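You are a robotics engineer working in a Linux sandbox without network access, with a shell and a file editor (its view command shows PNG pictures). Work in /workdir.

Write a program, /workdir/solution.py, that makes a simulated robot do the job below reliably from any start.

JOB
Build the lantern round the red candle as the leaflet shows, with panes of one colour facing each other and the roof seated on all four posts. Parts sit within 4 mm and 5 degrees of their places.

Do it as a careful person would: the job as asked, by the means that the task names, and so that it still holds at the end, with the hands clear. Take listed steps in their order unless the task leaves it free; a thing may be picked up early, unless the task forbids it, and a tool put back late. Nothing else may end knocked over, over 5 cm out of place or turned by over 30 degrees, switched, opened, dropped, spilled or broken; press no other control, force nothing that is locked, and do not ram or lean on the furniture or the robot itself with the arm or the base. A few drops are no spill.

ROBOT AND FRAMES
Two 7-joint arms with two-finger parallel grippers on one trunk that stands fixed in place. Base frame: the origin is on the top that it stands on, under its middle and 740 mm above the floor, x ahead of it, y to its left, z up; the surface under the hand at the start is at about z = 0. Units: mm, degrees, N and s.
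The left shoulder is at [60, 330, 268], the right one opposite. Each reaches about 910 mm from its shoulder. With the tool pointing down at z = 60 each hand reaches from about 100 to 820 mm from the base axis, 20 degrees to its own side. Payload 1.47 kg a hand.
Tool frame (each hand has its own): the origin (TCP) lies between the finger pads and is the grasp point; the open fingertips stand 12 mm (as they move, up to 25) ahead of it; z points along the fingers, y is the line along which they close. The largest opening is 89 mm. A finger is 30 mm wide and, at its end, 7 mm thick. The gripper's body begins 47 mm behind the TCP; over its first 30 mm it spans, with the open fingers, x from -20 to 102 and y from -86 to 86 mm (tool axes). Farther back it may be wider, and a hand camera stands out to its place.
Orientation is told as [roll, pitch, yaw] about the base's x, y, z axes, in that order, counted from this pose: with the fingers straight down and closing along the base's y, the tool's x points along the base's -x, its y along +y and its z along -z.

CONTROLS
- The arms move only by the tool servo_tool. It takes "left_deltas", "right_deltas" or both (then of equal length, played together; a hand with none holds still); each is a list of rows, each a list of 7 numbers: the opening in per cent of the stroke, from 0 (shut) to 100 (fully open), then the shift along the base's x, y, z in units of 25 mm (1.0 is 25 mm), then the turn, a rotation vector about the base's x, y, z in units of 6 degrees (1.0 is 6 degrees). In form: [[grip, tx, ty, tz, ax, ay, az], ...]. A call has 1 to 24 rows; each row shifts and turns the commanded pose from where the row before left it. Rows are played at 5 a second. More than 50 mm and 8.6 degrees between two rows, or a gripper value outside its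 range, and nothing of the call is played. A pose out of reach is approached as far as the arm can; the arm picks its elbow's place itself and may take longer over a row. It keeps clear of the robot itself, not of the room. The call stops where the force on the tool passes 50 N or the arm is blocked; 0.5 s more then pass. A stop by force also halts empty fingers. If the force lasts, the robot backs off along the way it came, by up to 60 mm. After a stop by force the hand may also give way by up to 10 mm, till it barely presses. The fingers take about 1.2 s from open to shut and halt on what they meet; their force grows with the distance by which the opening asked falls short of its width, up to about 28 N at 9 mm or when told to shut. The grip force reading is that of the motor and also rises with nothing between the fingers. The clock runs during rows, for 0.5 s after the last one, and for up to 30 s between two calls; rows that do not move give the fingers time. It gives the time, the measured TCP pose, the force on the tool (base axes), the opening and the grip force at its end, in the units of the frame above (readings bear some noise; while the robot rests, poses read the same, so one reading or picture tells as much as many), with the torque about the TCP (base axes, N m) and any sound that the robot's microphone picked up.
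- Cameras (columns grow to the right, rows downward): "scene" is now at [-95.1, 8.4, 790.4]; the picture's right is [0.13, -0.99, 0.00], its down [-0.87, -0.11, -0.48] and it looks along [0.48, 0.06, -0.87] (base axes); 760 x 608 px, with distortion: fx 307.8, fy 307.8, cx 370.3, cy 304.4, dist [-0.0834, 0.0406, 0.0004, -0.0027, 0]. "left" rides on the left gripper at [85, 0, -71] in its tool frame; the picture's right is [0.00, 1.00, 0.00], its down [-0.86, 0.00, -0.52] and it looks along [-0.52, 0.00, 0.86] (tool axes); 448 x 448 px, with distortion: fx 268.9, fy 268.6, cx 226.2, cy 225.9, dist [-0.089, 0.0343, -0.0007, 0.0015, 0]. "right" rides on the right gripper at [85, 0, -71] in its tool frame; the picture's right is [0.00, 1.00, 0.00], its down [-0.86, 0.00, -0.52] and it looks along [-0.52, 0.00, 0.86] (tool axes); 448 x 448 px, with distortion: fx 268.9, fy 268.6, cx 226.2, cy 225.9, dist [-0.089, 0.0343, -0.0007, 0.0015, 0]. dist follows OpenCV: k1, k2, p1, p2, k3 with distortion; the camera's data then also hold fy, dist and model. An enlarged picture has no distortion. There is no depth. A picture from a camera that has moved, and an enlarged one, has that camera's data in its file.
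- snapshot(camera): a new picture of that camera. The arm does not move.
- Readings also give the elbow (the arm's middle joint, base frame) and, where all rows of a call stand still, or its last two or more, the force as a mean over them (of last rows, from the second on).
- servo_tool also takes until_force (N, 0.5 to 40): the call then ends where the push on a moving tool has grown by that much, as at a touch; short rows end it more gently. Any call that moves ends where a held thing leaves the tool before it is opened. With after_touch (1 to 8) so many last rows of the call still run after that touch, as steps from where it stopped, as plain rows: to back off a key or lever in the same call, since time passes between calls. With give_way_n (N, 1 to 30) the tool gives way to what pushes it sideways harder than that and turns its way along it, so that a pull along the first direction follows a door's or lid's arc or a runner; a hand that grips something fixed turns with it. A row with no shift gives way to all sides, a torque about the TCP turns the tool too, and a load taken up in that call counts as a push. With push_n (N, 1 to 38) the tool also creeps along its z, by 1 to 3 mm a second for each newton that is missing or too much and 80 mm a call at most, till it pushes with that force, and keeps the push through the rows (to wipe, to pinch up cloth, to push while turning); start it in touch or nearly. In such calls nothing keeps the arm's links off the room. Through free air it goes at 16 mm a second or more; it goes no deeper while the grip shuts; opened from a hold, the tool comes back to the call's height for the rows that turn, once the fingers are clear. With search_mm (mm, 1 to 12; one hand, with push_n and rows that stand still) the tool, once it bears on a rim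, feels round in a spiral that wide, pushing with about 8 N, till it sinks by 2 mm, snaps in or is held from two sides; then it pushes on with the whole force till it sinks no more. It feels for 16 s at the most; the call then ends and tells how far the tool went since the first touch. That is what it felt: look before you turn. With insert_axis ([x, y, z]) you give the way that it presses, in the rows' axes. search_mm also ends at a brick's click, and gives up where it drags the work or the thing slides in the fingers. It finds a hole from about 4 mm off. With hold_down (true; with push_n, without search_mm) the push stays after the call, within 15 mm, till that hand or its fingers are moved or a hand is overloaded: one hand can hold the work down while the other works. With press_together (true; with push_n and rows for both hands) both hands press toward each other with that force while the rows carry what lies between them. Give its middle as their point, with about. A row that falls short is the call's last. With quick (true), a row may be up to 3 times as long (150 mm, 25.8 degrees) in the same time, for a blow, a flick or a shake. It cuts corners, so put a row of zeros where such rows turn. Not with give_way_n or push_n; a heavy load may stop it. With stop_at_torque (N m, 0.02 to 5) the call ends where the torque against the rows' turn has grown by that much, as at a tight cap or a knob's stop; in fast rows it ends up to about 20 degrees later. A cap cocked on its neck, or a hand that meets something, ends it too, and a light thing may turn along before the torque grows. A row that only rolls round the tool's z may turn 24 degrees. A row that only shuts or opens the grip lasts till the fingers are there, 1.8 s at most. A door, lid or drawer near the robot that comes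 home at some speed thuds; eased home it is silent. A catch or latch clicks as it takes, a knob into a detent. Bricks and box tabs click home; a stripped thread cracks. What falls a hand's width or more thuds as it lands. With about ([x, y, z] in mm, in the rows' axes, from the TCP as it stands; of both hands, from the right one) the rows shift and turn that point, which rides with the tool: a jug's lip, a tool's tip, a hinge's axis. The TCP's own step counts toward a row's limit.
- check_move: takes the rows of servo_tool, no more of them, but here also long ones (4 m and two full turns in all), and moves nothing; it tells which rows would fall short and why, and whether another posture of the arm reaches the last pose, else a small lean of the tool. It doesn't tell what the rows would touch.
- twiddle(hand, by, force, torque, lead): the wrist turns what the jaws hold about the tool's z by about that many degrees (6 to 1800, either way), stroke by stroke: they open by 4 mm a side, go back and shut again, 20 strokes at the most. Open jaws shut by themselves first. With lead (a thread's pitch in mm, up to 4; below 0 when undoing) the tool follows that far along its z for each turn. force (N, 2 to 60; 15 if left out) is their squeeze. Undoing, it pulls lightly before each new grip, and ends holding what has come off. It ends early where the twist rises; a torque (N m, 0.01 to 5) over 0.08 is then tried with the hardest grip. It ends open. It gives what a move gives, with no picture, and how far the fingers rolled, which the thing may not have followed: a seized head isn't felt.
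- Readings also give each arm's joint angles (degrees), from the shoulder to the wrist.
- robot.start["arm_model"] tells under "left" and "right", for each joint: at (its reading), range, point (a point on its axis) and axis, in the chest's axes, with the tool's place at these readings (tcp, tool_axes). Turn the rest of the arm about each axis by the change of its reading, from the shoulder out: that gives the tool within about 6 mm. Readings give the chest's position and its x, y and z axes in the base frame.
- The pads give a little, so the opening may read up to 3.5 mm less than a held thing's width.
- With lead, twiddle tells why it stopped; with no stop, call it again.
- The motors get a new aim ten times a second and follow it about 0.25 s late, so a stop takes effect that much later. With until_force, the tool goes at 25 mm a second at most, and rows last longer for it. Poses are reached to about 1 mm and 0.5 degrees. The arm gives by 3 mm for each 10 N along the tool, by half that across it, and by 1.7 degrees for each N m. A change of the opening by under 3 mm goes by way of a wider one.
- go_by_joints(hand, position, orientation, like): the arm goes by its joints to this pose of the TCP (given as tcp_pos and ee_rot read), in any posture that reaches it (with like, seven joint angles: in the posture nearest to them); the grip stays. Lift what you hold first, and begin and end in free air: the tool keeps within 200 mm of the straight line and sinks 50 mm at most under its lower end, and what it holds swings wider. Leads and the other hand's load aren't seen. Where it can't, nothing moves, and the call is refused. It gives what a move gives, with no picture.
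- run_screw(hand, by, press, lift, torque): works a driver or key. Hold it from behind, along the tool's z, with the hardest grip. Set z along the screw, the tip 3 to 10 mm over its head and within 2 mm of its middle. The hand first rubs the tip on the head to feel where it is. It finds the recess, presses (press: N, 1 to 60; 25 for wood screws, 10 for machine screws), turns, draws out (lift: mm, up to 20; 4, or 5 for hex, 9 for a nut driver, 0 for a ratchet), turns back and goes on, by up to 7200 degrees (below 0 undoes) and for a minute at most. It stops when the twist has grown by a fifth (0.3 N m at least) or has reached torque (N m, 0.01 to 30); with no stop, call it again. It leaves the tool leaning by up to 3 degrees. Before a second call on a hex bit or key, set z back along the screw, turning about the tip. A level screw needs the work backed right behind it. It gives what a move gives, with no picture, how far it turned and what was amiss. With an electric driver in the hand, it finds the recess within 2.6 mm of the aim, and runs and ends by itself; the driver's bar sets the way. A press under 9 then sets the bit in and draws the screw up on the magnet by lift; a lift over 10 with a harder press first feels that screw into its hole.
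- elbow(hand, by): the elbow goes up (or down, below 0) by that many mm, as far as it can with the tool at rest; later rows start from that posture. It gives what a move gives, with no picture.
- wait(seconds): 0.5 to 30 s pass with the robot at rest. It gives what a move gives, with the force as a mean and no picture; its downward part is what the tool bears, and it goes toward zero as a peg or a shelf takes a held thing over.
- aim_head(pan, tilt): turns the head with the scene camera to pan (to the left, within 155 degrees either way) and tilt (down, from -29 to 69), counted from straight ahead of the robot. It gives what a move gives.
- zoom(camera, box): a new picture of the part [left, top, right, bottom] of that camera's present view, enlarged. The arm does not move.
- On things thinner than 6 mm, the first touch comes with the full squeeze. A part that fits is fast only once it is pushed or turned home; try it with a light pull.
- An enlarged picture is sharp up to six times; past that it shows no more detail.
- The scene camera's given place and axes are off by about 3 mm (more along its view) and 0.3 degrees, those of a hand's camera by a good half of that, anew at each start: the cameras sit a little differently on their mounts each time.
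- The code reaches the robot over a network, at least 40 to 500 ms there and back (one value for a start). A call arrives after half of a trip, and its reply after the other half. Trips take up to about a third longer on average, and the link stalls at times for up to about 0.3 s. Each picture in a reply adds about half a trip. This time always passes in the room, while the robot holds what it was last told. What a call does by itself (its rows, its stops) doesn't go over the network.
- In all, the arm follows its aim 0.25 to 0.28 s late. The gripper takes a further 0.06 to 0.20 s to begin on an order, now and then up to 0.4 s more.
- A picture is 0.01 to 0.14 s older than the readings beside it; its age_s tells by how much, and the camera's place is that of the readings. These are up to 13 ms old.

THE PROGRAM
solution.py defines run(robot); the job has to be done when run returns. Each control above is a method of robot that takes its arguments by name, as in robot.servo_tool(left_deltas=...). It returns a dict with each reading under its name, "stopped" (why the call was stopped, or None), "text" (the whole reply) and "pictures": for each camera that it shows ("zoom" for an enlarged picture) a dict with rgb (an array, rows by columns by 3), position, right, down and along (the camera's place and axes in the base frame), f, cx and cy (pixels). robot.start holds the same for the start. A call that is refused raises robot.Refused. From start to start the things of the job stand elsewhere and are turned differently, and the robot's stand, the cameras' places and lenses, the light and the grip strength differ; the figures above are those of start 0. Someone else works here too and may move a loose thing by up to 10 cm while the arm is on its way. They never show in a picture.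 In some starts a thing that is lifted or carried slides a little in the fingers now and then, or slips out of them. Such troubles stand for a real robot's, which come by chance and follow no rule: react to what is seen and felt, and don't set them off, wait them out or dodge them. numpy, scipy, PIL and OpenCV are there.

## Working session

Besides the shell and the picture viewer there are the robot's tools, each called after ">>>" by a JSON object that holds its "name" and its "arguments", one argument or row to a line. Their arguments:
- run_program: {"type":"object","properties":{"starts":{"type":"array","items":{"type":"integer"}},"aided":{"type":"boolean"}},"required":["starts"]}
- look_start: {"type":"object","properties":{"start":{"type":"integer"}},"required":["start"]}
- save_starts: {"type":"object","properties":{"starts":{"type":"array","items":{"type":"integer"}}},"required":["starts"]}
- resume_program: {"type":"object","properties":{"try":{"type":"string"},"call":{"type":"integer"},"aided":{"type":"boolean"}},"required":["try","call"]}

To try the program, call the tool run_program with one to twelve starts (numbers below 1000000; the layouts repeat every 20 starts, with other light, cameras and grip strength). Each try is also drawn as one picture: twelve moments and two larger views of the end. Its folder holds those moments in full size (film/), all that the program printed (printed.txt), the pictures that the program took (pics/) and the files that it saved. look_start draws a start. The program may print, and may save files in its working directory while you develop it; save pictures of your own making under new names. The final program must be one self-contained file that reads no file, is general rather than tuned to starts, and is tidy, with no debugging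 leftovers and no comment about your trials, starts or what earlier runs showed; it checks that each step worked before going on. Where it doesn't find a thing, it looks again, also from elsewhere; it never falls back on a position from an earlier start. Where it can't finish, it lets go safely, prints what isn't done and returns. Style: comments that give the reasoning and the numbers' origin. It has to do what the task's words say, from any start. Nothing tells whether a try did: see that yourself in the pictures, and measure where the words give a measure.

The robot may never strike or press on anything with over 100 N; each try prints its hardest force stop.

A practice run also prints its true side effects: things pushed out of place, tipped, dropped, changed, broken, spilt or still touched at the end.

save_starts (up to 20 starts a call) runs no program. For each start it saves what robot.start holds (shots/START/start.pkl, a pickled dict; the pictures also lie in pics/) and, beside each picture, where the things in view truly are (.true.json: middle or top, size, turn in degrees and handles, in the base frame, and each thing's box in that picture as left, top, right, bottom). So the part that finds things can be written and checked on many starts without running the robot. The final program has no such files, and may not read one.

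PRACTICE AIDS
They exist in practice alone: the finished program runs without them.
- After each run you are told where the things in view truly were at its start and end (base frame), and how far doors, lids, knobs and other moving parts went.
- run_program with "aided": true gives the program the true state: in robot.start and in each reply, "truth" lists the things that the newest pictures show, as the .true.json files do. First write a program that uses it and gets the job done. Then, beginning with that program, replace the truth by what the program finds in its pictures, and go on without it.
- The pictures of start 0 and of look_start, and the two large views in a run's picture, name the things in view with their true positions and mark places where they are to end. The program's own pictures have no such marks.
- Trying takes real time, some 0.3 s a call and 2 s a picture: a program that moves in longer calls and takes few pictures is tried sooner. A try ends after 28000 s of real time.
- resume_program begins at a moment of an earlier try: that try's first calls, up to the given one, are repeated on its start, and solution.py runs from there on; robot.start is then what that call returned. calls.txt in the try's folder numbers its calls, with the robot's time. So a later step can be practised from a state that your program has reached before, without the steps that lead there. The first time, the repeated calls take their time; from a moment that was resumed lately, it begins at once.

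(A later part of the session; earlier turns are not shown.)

```bash
cd /workdir; sed -n 1,380p src/60_build.py
```

```text
# ----------------------------------------------------------------------------------------------
# The job.
# ----------------------------------------------------------------------------------------------

# A way to take a part: the hand's pose in the part's frame, the opening before, the width between
# the pads, and how much less it is liked than the best.
Grip = namedtuple("Grip", "hand opening width cost")


def top_grips(depth, opening, width, turns, leans, rise=0.0, aside=0.0, cost=0):
    """With the TCP `depth` below the top. A leaning hand turns about the middle of its pads."""
    return [Grip(pose([aside, 0, rise * abs(lean) - depth - 14], yaw) @ turn(Y, lean) @ pose(14 * Z),
                 opening, width, cost)
            for yaw in range(0, 360, turns) for lean in {*leans, *(-n for n in leans)}]


def side_grips(yaws, holds, out, opening, width):
    """At (distance from the top, angle to the part's length). The other hand has most room for
    the top if the angle is square and the camera is toward the other end."""
    return [Grip(pose(-down * Z, yaw) @ turn(Y, -angle) @ pose(out * Z, camera), opening, width,
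                 4 * abs(angle - 90) + camera / 2)
            for yaw in yaws for down, angle in holds for camera in (0, 180)]


# Each grip is as deep as the things around it allow; a pane that leans on another leaves no more
# than a strip for the fingertips. A part that lies is taken from the side and handed to the other
# hand; a flat pane by its edges, with the fingertips on the table.
TOP_GRIPS = {CANDLE: top_grips(8, 74, 50, 30, (0, 15, 30, 50)),
             POST: top_grips(16, 38, 18, 90, (0, 15, 30)),
             PANE: top_grips(6, 22, 3, 180, (0, 15, 30))
             + [grip for aside in (0, -20, 20)
                for grip in top_grips(-9, 17, 3, 180, (0, 15), 0.15, aside, 250 + 2 * abs(aside))],
             ROOF: top_grips(-0.5, 52, 28, 30, (0, 12, 22), rise=0.26)}
SIDE_GRIPS = {CANDLE: side_grips(range(0, 360, 15), [(52, 90)], 4, 74, 50),
              POST: side_grips((0, 90, 180, 270), [(down, angle) for down in (80, 100, 120, 140)
                                                   for angle in (70, 90, 110)], 18, 34, 18),
              PANE: side_grips((90, 270), [(78, 90), (100, 90), (78, 70), (100, 70), (78, 110),
                                           (60, 45), (40, 25), (35, 0)], 8, STROKE, PANE_WIDTH)
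              + side_grips((0, 180), [(85, 90), (105, 90)], 38, 18, 3),
              ROOF: []}

HOVER = 85.0             # from this far back along the fingers, the hand takes its first close look

# How a part is put in: the height of the rim that it has to pass, an offset at which it is sure to
# land on that rim, and its play to either side.
Entry = namedtuple("Entry", "rim aside play")
ENTRIES = {CANDLE: Entry(FOOT_TOP, 9 * X, (0.9, 0.9)), POST: Entry(FOOT_TOP, 12 * X, (0.7, 0.7)),
           PANE: Entry(POST_TOP, -5 * Y, (1.4, 0.6)), ROOF: Entry(POST_TOP, 7 * X, (1.2, 1.2))}


def squared(shape, hold):
    """A part's pose in the hand once the pads have closed: they centre it between them and lay
    their faces on it, but leave it as it was along them."""
    across = unit(hold[1, :3] * [1, 1, 0])
    T = swing(hold[:3, :3] @ (across.round() if shape in RACKS else across), Y) @ hold
    if shape is CANDLE:
        T = nearest_alike(T, np.eye(4), shape.period)
    return shifted(T, -Y * T[1, 3])


def is_sideways(hold):
    return bool(tilt_of(hold) > 60)


def meeting(giver, hold):
    """The pose of a hand that offers a part. It leans as much as the other will have to."""
    return pose([310, 40 * giver.sign, 380], -90 * giver.sign) @ turn(Y, -tilt_of(hold) / 2) \
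        @ pose(yaw=180 * (hold[0, 2] < 0))


class Search:
    """Where a hole may be, given the touches that missed it. Offsets are along the hole's sides;
    `play` is the room to either side."""

    def __init__(self, play, doubt):
        self.play = np.array(play, float)
        self.grid = np.moveaxis(np.mgrid[-4:4.01:0.1, -4:4.01:0.1], 0, -1)
        # Sightings are good to half a millimetre as a rule, now and then to one or two.
        self.belief = sum(share / s ** 2 * np.exp(-0.5 * (norm(self.grid) / s / doubt) ** 2)
                          for share, s in ((0.7, 0.45), (0.3, 1.2)))

    def goes_in(self, offset, blur):
        return (0.5 + 0.5 * np.tanh((self.play - abs(self.grid - offset)) / blur)).prod(-1)

    def missed(self, offset):
        self.belief *= 1 - 0.9 * self.goes_in(offset, 0.2)

    def best(self):
        kernel = self.goes_in(np.zeros(2), 0.45)
        chance = cv2.filter2D(self.belief, -1, kernel, borderType=cv2.BORDER_CONSTANT)
        return self.grid.reshape(-1, 2)[chance.argmax()]


class Builder(Bench):
    def __init__(self, robot):
        super().__init__(robot)
        self.surveyed = False
        self.colours = {}                  # key of a placed pane -> its colour
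        self.lost = {}                     # a part that has got away -> near where it did
        self.fumbled = []                  # poses of the hand at which a grip failed
        self.tries = 0                     # to pass on the part with its present grip
        self.vain_searches = 0

    # -- what comes next

    def next_part(self):
        return next((key[0] for key in PLACES if key not in self.placed), None)

    def next_colour(self):
        return "amber" if list(self.colours.values()).count("amber") < 2 else "frosted"

    def targets(self, shape):
        """The places that the next part may go to, as (key, pose), in all the turns that fit."""
        keys = [key for key in PLACES if key[0] is shape and key not in self.placed]
        if shape is PANE:
            keys = [(PANE, (side + 2) % 4) for (_, side), colour in self.colours.items()
                    if colour == self.next_colour()] or keys
        period = {CANDLE: 30, POST: 360}.get(shape, shape.period)
        return [(key, self.place(key) @ pose(yaw=yaw))
                for key in keys for yaw in range(0, 360, period)]

    def note_placed(self, key):
        self.lost.pop(key[0], None)
        self.where.pop(key[0], None)
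        if key[0] is PANE:
            self.colours[key] = self.next_colour()
        self.placed[key] = PLACES[key]

    # -- taking

    def plan(self, shape, source):
        """How to take a part: such that it can go straight into the lantern; else such that it can
        be handed over; else anyhow, to put it down somewhere handier."""
        obstacles, targets = self.obstacles(but=source), self.targets(shape)
        sources = [source]
        if shape in RACKS and tilt_of(source) > 10:        # either end of these may be the top
            sources.append(flipped(shape, source))

        def to_lantern(arm, grip):
            return [T @ grip.hand for _, T in targets if arm.calibrated and tilt_of(grip.hand) < 35]

        def to_partner(arm, grip):
            return [meeting(arm, inv(grip.hand))] * (arm.partner.calibrated and is_sideways(grip.hand))

        def to_table(arm, _):
            return [pose([300, 150 * arm.sign, 350], yaw) for yaw in (0, 120, 240)]

        for grips, onward in ((TOP_GRIPS[shape], to_lantern), (SIDE_GRIPS[shape], to_partner),
                              (TOP_GRIPS[shape] + SIDE_GRIPS[shape], to_table)):
            ways = []
            for arm, T, grip in itertools.product(self.arms, sources, grips):
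                hand, hover = T @ grip.hand, T @ grip.hand @ pose(HOVER * Z)
                picks = self.stops_at(arm, hand, grip.opening, obstacles)
                if not picks or np.inf in (self.crowding(hover, grip.opening, obstacles),
                                           self.crowding(hand, grip.width, obstacles)):
                    continue
                cost = grip.cost + 25 * (arm not in self.busy) \
                    + sum(600 for other in self.fumbled if norm(unstep(inv(other) @ hand)) < 7)
                height = CLEAR + norm(apply(inv(grip.hand), -LENGTH[shape] * Z))
                drops = [drop for goal in onward(arm, grip)
                         for drop in self.stops_at(arm, goal, grip.opening, obstacles)]
                ways += [Way(cost + a + b + 0.15 * abs(drop.yaw - pick.yaw), arm,
                             [(Stop(hover, pick.yaw), self.cruise(arm)), (pick, 0), (drop, height)],
                             (T, grip))
                         for (a, pick), (b, drop) in itertools.product(picks, drops)]
            way, _ = self.choose(ways)
            if way:
                return way
        raise OutOfReach(shape)

    def grasp(self, arm, shape, source, grip, stop, height, sight):
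        """Grips the part at `source`, coming along the fingers. `sight` looks at it from where the
        hand is, and betters a guess of its pose."""
        def hand_at(back):
            return nearest_alike(part, source, shape.period) @ grip.hand @ pose(back * Z)

        part = source
        stops = arm.route((Stop(hand_at(HOVER), stop.yaw), height))
        if stops is None:
            raise Trouble(f"the {arm.side} arm finds no way to the {NAMES[shape]}")
        self.fumbled.append(hand_at(0))    # till it has worked
        arm.opening = grip.opening
        self.go(arm, stops)
        part = sight(arm, part)
        arm.move(hand_at(48), stride=4, until_force=5)
        part = sight(arm, part)
        # A flat pane leaves the open fingers 2 mm a side; one that lands on it stops 3 mm high.
        for aside in (0, 1.8, -1.8, 0) if grip.opening - grip.width < 10 else ():
            beside = pose(aside * Y)
            arm.move(hand_at(14) @ beside, stride=SLOW)
            arm.shift_to(at(hand_at(9) @ beside), stride=2)
            if not arm.feel_to(at(hand_at(0) @ beside), force=3, stride=1.5) or arm.lowest() < 1.3:
                break
        if grip.opening - grip.width >= 10:
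            if arm.feel_to(at(hand_at(7)), force=4, stride=4):
                raise Trouble(f"the fingers met something on the way to the {NAMES[shape]}")
            arm.feel_to(at(hand_at(0)), force=3, stride=2)
        arm.grip(0)
        if not max(grip.width - 3.5, 1.2) < arm.width < grip.width + 1.5:
            width = arm.width
            arm.grip(grip.opening)
            raise Trouble(f"the fingers closed to {width} mm, not on the {NAMES[shape]}")
        self.fumbled, self.tries = [], 0
        arm.shape, arm.held_width, arm.free_width = shape, arm.width, grip.opening
        arm.hold = squared(shape, inv(arm.pose) @ part)

    def take(self, shape, source, sight):
        way = self.plan(shape, source)
        self.grasp(way.arm, shape, *way.note, *way.legs[0], sight)
        self.where.pop(shape, None)
        if RACKS.get(shape) in self.where:
            self.stock[shape] = [slot for slot in self.stock[shape]
                                 if not same_place(self.in_rack(shape, slot), source)]
        self.lift(way.arm)

    def lift(self, arm):
        """Lifts the held part clear of its block. One that fell back into it may be wedged, and
        bring the block along; then it is put back and rocked loose."""
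        shape, start = arm.shape, arm.here().pose
        for angle in (4, 8, 12):
            arm.shift_to(at(start) + 32 * Z, stride=5)
            # A post or a pane weighs under 0.8 N; one end of a block adds over 1.5 N.
            if shape not in RACKS or arm.weigh() < 1.6:
                return
            arm.move(start, start @ turn(Y, angle), start @ turn(Y, -angle), start, stride=3)
        self.let_go(arm)
        self.lost[shape] = at(start)
        raise Trouble(f"the {NAMES[shape]} is stuck")

    def sight_loose(self, arm, shape, guess, blockers):
        """A close look at a part in any pose. A post's grooves are read if its top shows."""
        if shape is POST and guess[:3, 2] @ arm.pose[:3, 2] > 0.8:
            seen = self.sight_post(arm, guess, 2, blockers)
        else:
            found = fit(shape, guess, [arm.look(around(shape, guess, 10))],
                        (1.5, 1.5, 1.5, 0.7, 0.7, 0.7), blockers)
            seen = found.pose if found.support > 0.4 else None
        if seen is None:
            raise Moved(shape)
        return seen

    def fetch_loose(self, shape):
        """Takes a part that isn't in a block, unless it has dropped right into its place."""
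        def sight(arm, T):
            return self.sight_loose(arm, shape, T, [box for other, U in self.things(but=source)
                                                    if other is not PANE for box in other.placed(U, -0.5)])

        source = self.locate(shape)
        if shape not in RACKS and stands(shape, source):
            return self.take(shape, source, lambda arm, _: self.refresh(arm, shape, 5))
        if shape is POST and tilt_of(source) < 20:
            source = self.where[POST] = sight(self.watch(source, source[2, 3] + 100, 45), source)
        for key, T in self.targets(shape):
            off = unstep(inv(T) @ (source if shape is POST else nearest_alike(source, T, shape.period)))
            if max(norm(off[:3]), norm(off[3:])) < 3:
                return self.note_placed(key)
        return self.take(shape, source, sight)

    def drag(self, shape):
        """Draws a part that lies too close to other things toward bare table, under the shut
        fingertips."""
        source = self.where[shape]
        body, obstacles = shape.placed(source)[0], self.obstacles(but=source)
        nearest = KDTree(obstacles[:, :2])

        def merit(shift):
            dots = np.vstack([body.dots() + shift * share for share in (0.3, 0.6, 1)])
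            room = np.minimum(nearest.query(dots[:, :2])[0], self.far - dots[:, 0]).clip(None, 45)
            # Down a pane that leans, the fingertips would only slide.
            return room.mean() - 2 * abs(shift @ source[:3, 1]) * (shape is PANE)

        shift = max((apply(pose(yaw=yaw), 70 * X) for yaw in range(0, 360, 15)), key=merit)
        tips = at(body.frame) + Z * (body.half.min() + 3) + 3 * unit(shift)
        hands = [pose(tips, yaw) @ turn(Y, lean) @ pose(tip_length(0) * Z)
                 for yaw in range(0, 360, 15) for lean in (0, -20, 20) if is_sideways(source)]
        way, stops = self.choose([
            Way(cost, arm, [(Stop(shifted(hand, 20 * Z), stop.yaw), self.cruise(arm)),
                            (Stop(shifted(hand, shift), stop.yaw), 0)], None)
            for arm in self.arms for hand in hands
            if self.crowding(shifted(hand, shift), 0, obstacles) < np.inf
            for cost, stop in self.stops_at(arm, hand, 0, obstacles)])
        self.lost[shape] = at(body.frame)
        if way is None:
            raise OutOfReach(shape)
        arm = way.arm
        arm.opening = 0
        self.go(arm, arm.route(way.legs[0]) or stops[:1])
        if not arm.feel_to(at(arm.pose) - 32 * Z, force=2, stride=1.7):
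            raise Moved(shape)
        end = Stop(shifted(arm.here().pose, shift), arm.yaw)
        arm.play(rows_between(arm.here(), end, 0, 3), push_n=6)
        arm.draw_back(55)

    def fetch_post(self):
        """Takes a post from its block. False if there is none."""
        self.locate(POST_RACK)
        for slot in sorted(range(4), key=lambda slot: slot not in self.stock[POST]):
            arm = self.watch(self.in_rack(POST, slot), 260, 45)
            self.refresh(arm, POST_RACK, 5)
            source = self.sight_post(arm, self.in_rack(POST, slot), 2)
            if source is not None:
                break
        else:
            return False

        def sight(arm, _):
            seen = self.sight_post(arm, source, 2.5)
            if seen is None or abs(wrap(yaw_of(seen) - yaw_of(source))) > 20:
                raise Moved(POST_RACK)
            return upright(seen)

        self.take(POST, upright(source), sight)
        return True

    def fetch_pane(self):
        """Takes a pane of the colour that is due from its block. False if there is none."""
        rack = self.locate(PANE_RACK)
        arm = self.watch(rack, 200, 15, yaws=yaw_of(rack) + np.array([-90, 90]))
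        self.refresh(arm, PANE_RACK, 5)
        colours = self.read_panes(arm)
        self.stock[PANE] = list(colours)
        slot = next((slot for slot in colours if colours[slot] == self.next_colour()), None)
        if slot is not None:
            self.take(PANE, self.in_rack(PANE, slot),
                      lambda arm, _: self.refresh(arm, PANE_RACK) @ SLOTS[PANE][slot])
        return slot is not None

    def fetch(self, shape):
        """Takes the next part, from wherever it is."""
        if shape in self.lost:
            self.where.pop(shape, None)
            self.stale.discard(shape)
            # Once the amber panes are in, any other is frosted.
            amber = shape is PANE and self.next_colour() == "amber"
            found = self.find_stray(shape, self.lost.pop(shape), "amber" if amber else None)
            if found is None:
                self.vain_searches += 1
                raise Trouble(f"the {NAMES[shape]} is nowhere to be seen")
            self.where[shape] = found
        if shape in self.where or shape not in RACKS:
            with suppress(OutOfReach):
                return self.fetch_loose(shape)
        # Where a stray part can't be taken, taking the others first may make room.
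        if shape in RACKS and (self.fetch_post() if shape is POST else self.fetch_pane()):
            return None
        if shape in self.where:
            return self.drag(shape)
        self.lost[shape] = at(self.where[RACKS[shape]])
        raise Trouble(f"no fitting {NAMES[shape]} is to be made out in its block")

    # -- passing on

    def carry(self, arm, targets):
        """Carries the held part over one of the targets (cost, pose, note) that the arm can reach.
        Gives its note, or None."""
        obstacles = self.obstacles()
        way, stops = self.choose([
            Way(extra + cost + 0.15 * abs(stop.yaw - arm.yaw), arm, [(stop, self.cruise(arm))], note)
            for extra, T, note in targets
            for cost, stop in self.stops_at(arm, T @ inv(arm.hold), arm.free_width, obstacles)])
        if way is None:
            return None
        self.go(arm, stops[:-1] if stops[-1].pose[2, 3] < self.cruise(arm) else stops)
        return way.note

    def hand_over(self, giver):
        """The other hand takes a part that is held from the side by its top. False if it can't."""
        taker, shape = giver.partner, giver.shape
        if not self.carry(giver, [(0, meeting(giver, giver.hold) @ giver.hold, True)]):
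            return False
        self.check_hold(giver)
        part = giver.part()
        obstacles = np.vstack([box.moved(giver.pose).dots() for box in hand_boxes(giver.width)])
        way, _ = self.choose([
            Way(grip.cost + cost + 0.15 * abs(stop.yaw - taker.yaw), taker, [(stop, 460)], grip)
            for grip in TOP_GRIPS[shape] if tilt_of(grip.hand) < 1
            for cost, stop in self.stops_at(taker, part @ grip.hand, grip.opening, obstacles)],
            together=True)
        if way is None:
            return False
```

```bash
cd /workdir; sed -n 381,700p src/60_build.py; cat dev/hooks.py
```

```text
        self.grasp(taker, shape, part, way.note, *way.legs[0],
                   lambda arm, T: self.sight_loose(arm, shape, T, []))
        self.let_go(giver)
        self.park(giver)
        return True

    def stow(self, arm):
        """Puts the held part on a free spot of the table. One that can't stand there is lowered,
        as flat as the hand allows, till it touches, and then lies."""
        shape = arm.shape
        lies = shape is PANE or is_sideways(arm.hold)
        attitudes = [(0, np.eye(4))]
        if lies:
            leaning = [turn(axis, lean) @ arm.hold for axis in (X, Y) for lean in range(-45, 46, 15)]
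            attitudes = [(5 * abs(90 - tilt_of(T)), shifted(T, -at(T))) for T in leaning
                         if abs(90 - tilt_of(T)) < 55]
        rests = [(a + b, pose(at(spot), yaw) @ T) for a, spot in self.free_spots(shape)
                 for b, T in sorted(attitudes, key=lambda r: r[0])[:3] for yaw in range(0, 360, 30)]
        rests = [(cost, shifted(T, Z * (8 * lies - shape.corners(T)[:, 2].min()))) for cost, T in rests]
        rest = self.carry(arm, [(cost, T, T) for cost, T in rests])
        if rest is None:
            raise Trouble(f"the {arm.side} arm finds no place for the {NAMES[shape]}")
        arm.move(shifted(rest, 35 * Z) @ inv(arm.hold))
        self.check_hold(arm)
        self.align(arm, shifted(rest, 22 * Z))
        self.lower(arm)
        if lies:
            self.lost[shape] = at(rest)
        else:
            self.where[shape] = standing(shape, arm.part())
        self.let_go(arm)

    def lower(self, arm):
        """Straight down, till the held part rests on something."""
        arm.feel_to(at(arm.pose) - Z * (arm.lowest() + 15), force=2.5, stride=1.7)

    def let_go(self, arm):
        arm.grip(arm.free_width)
        arm.draw_back(55)

    # -- putting in

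    def feel_rim(self, arm, place):
        """Touches the rim beside its place with the held part, and stops just over the place. The
        camera looks along the part and can't tell well how far it has slid; the touch can."""
        rim, aside, _ = ENTRIES[arm.shape]
        over = at_height(nearest_alike(place, arm.part(), arm.shape.period), rim + LENGTH[arm.shape])
        arm.move(shifted(over, place[:3, :3] @ aside + 28 * Z) @ inv(arm.hold))
        if not arm.feel_to(at(arm.pose) - 40 * Z, force=2.5, stride=1.7):
            raise Trouble(f"the {NAMES[arm.shape]} met nothing where it should have")
        arm.hold = inv(arm.pose) @ shifted(arm.part(), Z * (rim - arm.lowest()))
        across = (at(place) - arm.tip()) * [1, 1, 0]
        arm.move(shifted(arm.pose, 7 * Z), shifted(arm.pose, across + 7 * Z), stride=SLOW)

    def check_hold(self, arm, felt=False):
        """Measures how the part sits in the fingers now. Gives the pictures."""
        shape, part = arm.shape, arm.part()
        end = -LENGTH[shape]
        spots = {POST: [([-22, -18, 12], [22, 18, -35]), ([-25, -25, end + 35], [25, 25, end - 15])],
                 PANE: [([-52, -9, 6], [52, 9, -25]), ([-50, -9, end + 30], [-32, 9, end - 12])]}
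        facing = nearest_alike(part, arm.pose, 90)
        views = [arm.look(apply(facing, Box.between(*spot).corners()))
                 for spot in spots.get(shape, []) if felt] or [arm.look(around(shape, part, 10))]
        # A part can slide and swing between the pads, but hardly across them. Its height may be
        # known by touch, unless it is wide and touched with one corner.
        axes = abs(arm.hold[:3, :3].T)
        spread = np.r_[axes @ [1.5, 0.8, 1.0], axes @ [0.5, 1.5, {ROOF: 3, CANDLE: 0}.get(shape, 0.3)]]
        if felt and shape in (CANDLE, POST):
            spread[2] = 0.1
        best = Fit(part, 0.5, 0, None)     # the right pose gets 0.65 or more, wrong ones under 0.5
        for angle, along in itertools.product(sorted(range(-24, 25, 4), key=abs), (0, -4, 4)):
            found = fit(shape, arm.pose @ step([along, 0, 0, 0, angle, 0]) @ arm.hold, views, spread)
            if found.support > best.support + 0.05:
                best = found
            if best.support > 0.65:
                break
        arm.hold = inv(arm.pose) @ best.pose
        return views

    def align(self, arm, goal):
        """Turns the hand till the part is turned as `goal`, and there."""
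        for _ in range(4):
            if norm(unstep(inv(arm.part()) @ goal)[3:]) < 0.4:
                break
            arm.move(goal @ inv(arm.hold), stride=SLOW)

    def enter(self, arm, tip, hole, doubt, forces=(2.5, 8), depth=4.0):
        """Gets the point `tip` of the held part `depth` mm into the hole at the pose `hole`. The
        arm scatters as much as the fit has play. A firmer push gets a near miss over the edge;
        else the part is lifted and tried again, where the misses so far point to."""
        search = Search(ENTRIES[arm.shape].play, doubt)

        def hand_for(offset, z):
            return at(arm.pose) + apply(hole, [*offset, z]) - apply(arm.part(), tip)

        for _ in range(round(5 * doubt)):
            offset = search.best()
            arm.shift_to(hand_for(offset, 2.5), stride=3)
            for force in forces:
                arm.feel_to(hand_for(offset, -depth - 0.3 * force), force=force, stride=1)
                reached = apply(inv(hole) @ arm.part(), tip)
                if reached[2] < 1 - depth:
                    return True
                if reached[2] > 2:
                    return False
            search.missed(reached[:2])
            arm.shift_to(arm.aim + Z * 3, stride=3)
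        return False

    def thread(self, arm, key, doubt):
        """Starts the candle, a post or the roof into its place. Gives that place, or None."""
        shape, goal = arm.shape, self.place(key)
        if shape is ROOF:
            middle = np.mean([at(self.placed[POST, corner]) for corner in range(4)], 0)
            goal = goal @ pose(middle * [1, 1, 0])
        goal = nearest_alike(goal, arm.part(), shape.period)
        hole = at_height(goal, ENTRIES[shape].rim)
        self.align(arm, shifted(hole, Z * (LENGTH[shape] + 7)))
        return goal if self.enter(arm, -LENGTH[shape] * Z, hole, doubt) else None

    def thread_pane(self, arm, key, doubt):
        """Gets both lower corners of the held pane into their grooves. It is held aslant, so that
        one corner enters first; that post then gives way, which makes room for the other. Gives
        the pose at which to let go: lower down, a pane that is held a millimetre off would lever
        its posts apart."""
        ends = [apply(self.measure_post(arm, key[1]), GROOVE_FLOOR * X),
                apply(self.measure_post(arm, key[1] + 1), GROOVE_FLOOR * Y)]
        if (ends[1] - ends[0]) @ arm.part()[:3, 0] < 0:
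            ends.reverse()
        along = ends[1] - ends[0]
        yaw = np.degrees(np.arctan2(along[1], along[0]))
        holes = [pose([*end[:2], POST_TOP], yaw) @ pose(x * X) for end, x in zip(ends, (1.6, -1.8))]
        tips = [np.array([x * PANE_WIDTH / 2, 0, -PANE_HEIGHT]) for x in (-1, 1)]
        self.align(arm, holes[0] @ pose(7 * Z) @ turn(Y, -5) @ pose(-tips[0]))
        # A firm push on one corner would twist the pane in the fingers.
        if not all(self.enter(arm, tip, hole, doubt, forces=(1.8,)) for tip, hole in zip(tips, holes)):
            return None
        goal = pose((ends[0] + ends[1]) / 2, yaw)
        self.align(arm, at_height(goal, POST_TOP - 12 + PANE_HEIGHT))
        return at_height(goal, FOOT_TOP + 23 + PANE_HEIGHT)

    def set_down(self, arm, goal):
        """Lowers a part that has entered its place to the goal. False if it sticks."""
        def hand_for(z):
            return at(arm.pose) + apply(goal, Z * (z - LENGTH[arm.shape])) - arm.tip()

        for force in (4, 7, 10):
            if arm.pose[2, 3] > hand_for(12)[2]:
                arm.feel_to(hand_for(8), force=force + 1, stride=4)
            arm.feel_to(hand_for(-2 - 0.3 * force), force=force, stride=1)
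            high = arm.pose[2, 3] - hand_for(0)[2]
            if high < 2:
                return True
            arm.shift_to(hand_for(high + 2), stride=2)
        return False

    def pat(self, arm, place):
        """Presses a pane home with the shut fingertips. True if they meet it where they should."""
        arm.grip(0)
        for force in (2.5, 8):
            tip = apply(arm.pose, -tip_length(0) * Z)
            goal = at(arm.pose) + [*(at(place) - tip)[:2], place[2, 3] - arm.lowest()]
            if force < 5:
                arm.shift_to(goal + 28 * Z, stride=SLOW)
            arm.feel_to(goal - 5 * Z, force=force, stride=1.5)
            high = arm.lowest() - place[2, 3]
            if high < 2:
                break
        arm.shift_to(arm.aim + 20 * Z, stride=SLOW)
        arm.opening = 60
        arm.shift_to(arm.aim + 55 * Z)
        return abs(high) < 2.5

    def is_seated(self, arm, key):
        """Checks a part that has been let go in its place."""
        shape, place = key[0], self.place(key)
        if shape is PANE:
            return self.pat(arm, place) and all(
                apart(self.measure_post(arm, key[1] + i), self.place((POST, (key[1] + i) % 4))) < 2.5
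                for i in (0, 1))
        blockers = self.built(but=key) + FOOT.placed(self.foot, -0.5)
        found = fit(shape, place, [arm.look(around(shape, place, 8))],
                    (1, 1, 1, 0.5, 0.5, shape is not CANDLE), blockers)
        if shape is POST:
            seen = self.sight_post(arm, found.pose, 1)
            if seen is not None and abs(yaw_of(inv(place) @ seen)) > 20:
                return False
        return found.support > 0.5 and norm(at(found.pose) - at(place)) < 3.5

    def install(self, arm, key):
        """Puts the part that the hand holds over its place into the lantern."""
        shape = arm.shape
        self.refresh(arm, FOOT, views=self.check_hold(arm))
        for doubt in (1, 1.3, 1.8, 2.4):
            self.feel_rim(arm, self.place(key))
            self.refresh(arm, FOOT, 2, self.check_hold(arm, felt=True))
            goal = (self.thread_pane if shape is PANE else self.thread)(arm, key, doubt)
            if goal is not None and self.set_down(arm, goal):
                break
            arm.shift_to(at(arm.pose) + Z * (ENTRIES[shape].rim + 20 - arm.lowest()), stride=SLOW)
        else:
            raise Trouble(f"the {NAMES[shape]} doesn't go into its place")
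        self.let_go(arm)
        self.lost[shape] = at(self.place(key))
        if not self.is_seated(arm, key):
            raise Trouble(f"the {NAMES[shape]} doesn't sit as it should")
        self.note_placed(key)

    def pass_on(self, arm):
        """Takes the held part a step on: into the lantern if this hand can, else toward a hand
        or a grip that can."""
        self.locate(FOOT)
        # A third try with the same grip would fare no better than the first two.
        self.tries += 1
        if self.tries <= 2 and is_sideways(arm.hold) and self.hand_over(arm):
            return None
        direct = self.tries <= 2 and arm.calibrated and tilt_of(arm.hold) < 40 and arm.held_width < 60
        key = self.carry(arm, [(0, T, key) for key, T in self.targets(arm.shape) if direct])
        return self.install(arm, key) if key else self.stow(arm)

    # -- the whole job

    def survey(self):
        self.locate(FOOT)
        kit = (POST_RACK, PANE_RACK, CANDLE, ROOF)
        for shape in kit:
            if shape not in self.where:
                self.recognise(shape, self.overview, self.scene)
        for shape in kit:
            if shape not in self.lost:
                self.locate(shape)
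        for arm in self.arms[::-1]:
            if not arm.calibrated:
                self.calibrate(arm)
        if not any(arm.calibrated for arm in self.arms):
            raise Trouble("no hand can get a good look at the foot")
        self.surveyed = True

    def inspect(self):
        """Measures the four posts, for the roof has to meet them all."""
        arm = self.watch(self.locate(FOOT), 270, 10, yaws=yaw_of(self.foot) + np.arange(0, 360, 90))
        self.refresh(arm, FOOT)
        for corner in range(4):
            self.measure_post(arm, corner)

    def holder(self):
        return next((arm for arm in self.arms if arm.shape), None)

    def advance(self):
        """Does the next step."""
        if not self.surveyed:
            self.survey()
        elif self.holder():
            self.pass_on(self.holder())
        else:
            if self.next_part() is ROOF and ROOF not in self.lost:
                self.inspect()
            self.fetch(self.next_part())

    def back_off(self):
        """Out of whatever the hands are in: back along the fingers, and up."""
        for arm in sorted(self.busy, key=lambda arm: bool(arm.shape)):
            if not arm.shape and tilt_of(arm.pose) > 5:
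                arm.draw_back(50)
            if arm.pose[2, 3] < self.cruise(arm):
                arm.shift_to(at(at_height(arm.pose, self.cruise(arm))), stride=10)

    def attempt(self, action, *arguments):
        """Runs a step; what goes wrong in it is noted for the next. True if nothing did."""
        try:
            action(*arguments)
            return True
        except (Trouble, self.robot.Refused) as trouble:
            print(f"Trouble: {trouble}.")
            if isinstance(trouble, Slipped):
                self.lost[trouble.shape] = trouble.place
            elif isinstance(trouble, OutOfReach):
                self.vain_searches += 1
            elif isinstance(trouble, Missing):
                self.vain_searches += 1
                if trouble.shape in LENGTH:
                    self.lost[trouble.shape] = at(self.where.get(trouble.shape, self.foot))
            elif isinstance(trouble, Moved):
                shape = trouble.shape
                if shape in LENGTH and shape in self.where and \
                        (shape in RACKS or not stands(shape, self.where[shape])):
                    self.lost[shape] = at(self.where.pop(shape))
                else:
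                    self.stale.add(shape)
            return False

    def build(self):
        # A part takes two steps, or some six if it has to be picked up again and handed over.
        steps = most = 0
        while self.next_part() and steps < 16 and self.vain_searches < 3:
            if not self.attempt(self.advance):
                self.attempt(self.back_off)
            steps = 0 if len(self.placed) > most else steps + 1
            most = max(most, len(self.placed))

    def finish(self):
        """Leaves the hands empty and out of the way, and tells what isn't done."""
        if self.holder() and not self.attempt(self.stow, self.holder()) and self.holder():
            self.attempt(self.lower, self.holder())
            self.attempt(self.let_go, self.holder())
        self.attempt(self.back_off)
        for arm in list(self.busy):
            self.attempt(self.park, arm)
        missing = [NAMES[key[0]] for key in PLACES if key not in self.placed]
        print("Not in place: " + ", ".join(missing) + "." if missing else "The lantern is built.")


def run(robot):
    builder = Builder(robot)
    try:
        builder.build()
    finally:
        builder.finish()


# ======== dev hooks ========
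import traceback as _tb, sys as _sys, pickle as _pk
np.set_printoptions(precision=2, suppress=True, linewidth=200)
_ELB = []; _STATES = {}
_G = {'t': 0, 'n': 0, 'truth': None}
def _log(*a): print('[%3d %5.0f]' % (_G['n'], _G['t']), *a)
class _Spy:
    def __init__(s, r): s.r = r; s.start = r.start; s.Refused = r.Refused
    def __getattr__(s, name):
        f = getattr(s.r, name)
        def g(**k):
            r = f(**k); _G['n'] += 1; _G['t'] = r.get('t', _G['t']); _G['truth'] = r.get('truth')
            for p in r.get('pictures', {}).values(): _G['p'] = _G.get('p', 0) + 1; p['index'] = _G['p']
            if name == 'check_move' and 'fall short' in r['text']: _log('  chk', r['text'][:170].replace('hand would fall short', '').replace('(1 is at the shoulder)', ''))
            if r.get('stopped') and 'as much as was asked' not in r['stopped']: _log('STOP', r['stopped'][:120])
            if name == 'servo_tool': _G['text'] = r['text']
            if name in ('servo_tool', 'elbow'): _ELB.append((_G['n'], name, 'left' if 'left_deltas' in k or k.get('hand') == 'left' else 'right', {q: r[q] for q in r if q.endswith(('_elbow', 'angles', 'tcp_pos', 'ee_rot'))}))
            if name == 'elbow': _log('ELBOW', k['hand'])
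            for l in r.get('text', '').split('\n'):
                if 'sound' in l or 'heard' in l or 'thud' in l: _log('SOUND', l)
            return r
        return g
_fit0 = fit
_FITS = []
_vi = View.__init__
def _view_init(s, picture, mount=np.eye(4), blockers=(), white=None):
    _vi(s, picture, mount, blockers, white); s.rec = (picture.get('index'), mount, [tuple(b) for b in blockers], s.white)
View.__init__ = _view_init
_NM = {**NAMES}
def fit(shape, guess, views, spread, blockers=()):
    r = _fit0(shape, guess, views, spread, blockers)
    who = _sys._getframe(1).f_code.co_name
    _FITS.append((_G['n'], who, _NM.get(shape), guess, [v.rec for v in views], spread, [tuple(b) for b in blockers], tuple(r)))
    _log('  fit', who, _NM.get(shape, '?'), 's%.2f n%d' % (r.support, r.count), 'd', unstep(inv(guess) @ r.pose), 'at', at(r.pose).round(1), '%.1f' % yaw_of(r.pose))
    try:
        ims = []
        for v in views:
            im = np.ascontiguousarray(v.rgb.clip(0, 255).astype(np.uint8)[:, :, ::-1]); e = Edges(shape, r.pose, v, blockers, np.zeros(6))
            if e.count:
                off, _, cl = e.nearest(1.2)
                for p, o, c, s in zip(e.pixel, off, cl, e.scale):
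                    cv2.circle(im, tuple(int(round(x)) for x in p), 1, (0, 255, 0) if abs(o) < .7 + .12 * s and c > .25 else (255, 0, 255), -1)
            ims.append(cv2.resize(im, (448 * im.shape[1] // im.shape[0], 448)))
        _G['k'] = _G.get('k', 0) + 1
        cv2.imwrite('fit_%03d_%03d_%s_%s.jpg' % (_G['n'], _G['k'], who, _NM.get(shape, 'x').replace(' ', '')), np.hstack(ims), [cv2.IMWRITE_JPEG_QUALITY, 80])
    except Exception: _tb.print_exc()
    return r
_cal0 = calibrate
def calibrate(s, f):
    r = _cal0(s, f); _log('CAL', len(s), unstep(r[0]), at(r[1]), '%.2f misfit %.1f' % (yaw_of(r[1]), r[2])); return r
_miss0 = Search.missed
def _missed(s, o): _log('  miss', o, 'z %.2f' % _sys._getframe(1).f_locals['reached'][2], 'aim', _sys._getframe(1).f_locals['offset']); _miss0(s, o)
Search.missed = _missed
def _wrap(cls, name, after=None):
    if not hasattr(cls, name): return
    f = getattr(cls, name)
    def g(s, *a, **k):
        if after is None: _log('>>', name, *[x for x in a if isinstance(x, (str, int))])
        r = f(s, *a, **k)
        if after: after(s, r, *a, **k)
        return r
    setattr(cls, name, g)
for _n in ('fetch_loose','fetch_post','fetch_pane','install','inspect','back_off','stow','hand_over','find_stray','park','scout','drag'): _wrap(Builder, _n)
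_wrap(Builder, 'enter', lambda s, r, arm, tip, hole, *a, **k: _log('  enter', r, apply(inv(hole) @ arm.part(), tip), 'F', arm.force))
_wrap(Builder, 'check_hold', lambda s, r, arm, *a, **k: _log('  hold', unstep(arm.hold @ pose(yaw=-90 * round(yaw_of(arm.hold) / 90))), 'w', arm.width))
_wrap(Builder, 'plan', lambda s, r, *a, **k: _log('  plan', r.arm.side, 'cost %.0f' % r.cost, [(at(l[0].pose).round(), round(l[0].yaw), 'tilt %.0f' % tilt_of(l[0].pose)) for l in r.legs]))
_wrap(Builder, 'wick_sign', lambda s, r, *a, **k: _log('  wick', r))
_wrap(Builder, 'scout', lambda s, r, sh, *a, **k: _log('  scouted %.2f' % r.support, None if r.pose is None else (middle_of(sh, r.pose), tilt_of(r.pose))))
_wrap(Builder, 'is_seated', lambda s, r, *a, **k: _log('  seated', r))
_wrap(Arm, 'weigh', lambda s, r: _log('  weigh %.2f' % r, _NM.get(s.shape)))
_pl = Arm.play
def _play(s, rows, *a, **k):
    p0 = at(s.pose); r = _pl(s, rows, *a, **k)
    if 'push_n' in k: _log('  dragged', p0, at(s.pose) - p0, 'F', s.force, 'tilt %.0f' % tilt_of(s.pose), r)
    return r
Arm.play = _play
_ft = Arm.feel_to
def _feel(s, position, *a, **k):
    r = _ft(s, position, *a, **k)
    if _sys._getframe(1).f_code.co_name in ('pat', 'lower', 'grasp'): _log('  feel', _sys._getframe(1).f_code.co_name, r, 'lowest %.2f' % s.lowest(), 'off', at(s.pose) - position, 'F', s.force)
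    return r
Arm.feel_to = _feel
_wrap(Builder, 'read_panes', lambda s, r, *a, **k: _log('  panes', r))
_wrap(Builder, 'set_down', lambda s, r, arm, goal, **k: _log('  set_down', r, apply(inv(goal), arm.tip()) + Z * LENGTH[arm.shape], 'F', arm.force))
_wrap(Builder, 'feel_rim', lambda s, r, arm, *a, **k: _log('  felt', at(arm.hold)))
_mv = Arm.move
def _move(s, *g, **k):
    try: return _mv(s, *g, **k)
    except Slipped: _log('  SLIP at', at(s.pose), 'w', s.width); raise
    except Trouble:
        last = g[-1].pose if isinstance(g[-1], Stop) else g[-1]
        _log('  SHORT', at(s.pose), at(last), repr(_G['text'][-300:])); raise
Arm.move = _move
_lg = Builder.let_go
def _letgo(s, arm, *a, **k):
    if arm.shape: _log('  let go', _NM[arm.shape], 'top at', at(arm.part()), 'on foot', at(inv(s.foot) @ arm.part()), 'tilt %.1f' % tilt_of(arm.part()), 'F', arm.force)
    return _lg(s, arm, *a, **k)
Builder.let_go = _letgo
_SH = {v: k for k, v in _NM.items()}
def _enc(x):
    if isinstance(x, Shape): return ('SHAPE', _NM[x])
    if isinstance(x, dict): return {_enc(k): _enc(v) for k, v in x.items()}
    if isinstance(x, (list, tuple, set)): return type(x)(_enc(v) for v in x)
    return x
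def _dec(x):
    if isinstance(x, tuple) and len(x) == 2 and isinstance(x[0], str) and x[0] == 'SHAPE': return _SH[x[1]]
    if isinstance(x, dict): return {_dec(k): _dec(v) for k, v in x.items()}
    if isinstance(x, (list, tuple, set)): return type(x)(_dec(v) for v in x)
    return x
_BK = ('where', 'stale', 'far', 'stock', 'placed', 'surveyed', 'colours', 'lost')
_AK = ('opening', 'yaw', 'aim', 'shape', 'hold', 'held_width', 'free_width', 'white', 'camera', 'mount', 'calibrated')
_adv = Builder.advance
def _advance(s):
    import copy
    _STATES[_G['n']] = copy.deepcopy(({k: _enc(getattr(s, k)) for k in _BK}, [{k: _enc(getattr(a, k)) for k in _AK} for a in s.arms], [a in s.busy for a in s.arms]))
    _log('@state'); return _adv(s)
Builder.advance = _advance
def _restore(s, state):
    b, arms, busy = state
    for k, v in b.items(): setattr(s, k, _dec(v))
    for a, d in zip(s.arms, arms):
        for k, v in d.items(): setattr(a, k, _dec(v))
    s.busy = {a for a, f in zip(s.arms, busy) if f}
_run0 = run
def run(robot):
    import io, contextlib
    buf = io.StringIO()
    try:
        with contextlib.redirect_stdout(buf):
            try: _run0(_Spy(robot))
            except Exception: print(_tb.format_exc()[-900:])
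            _log('END')
    finally:
        _pk.dump(_FITS, open('fits.pkl', 'wb')); _pk.dump(_ELB, open('elb.pkl', 'wb')); _pk.dump(_STATES, open('states.pkl', 'wb'))
        open('log.txt', 'w').write(buf.getvalue())
        L = buf.getvalue().split('\n')
        print('\n'.join([l[:150] for l in L if (not l.startswith('[') or any(w in l for w in ('SOUND', 'END'))) and 'slipped out' not in l][-8:]))
```

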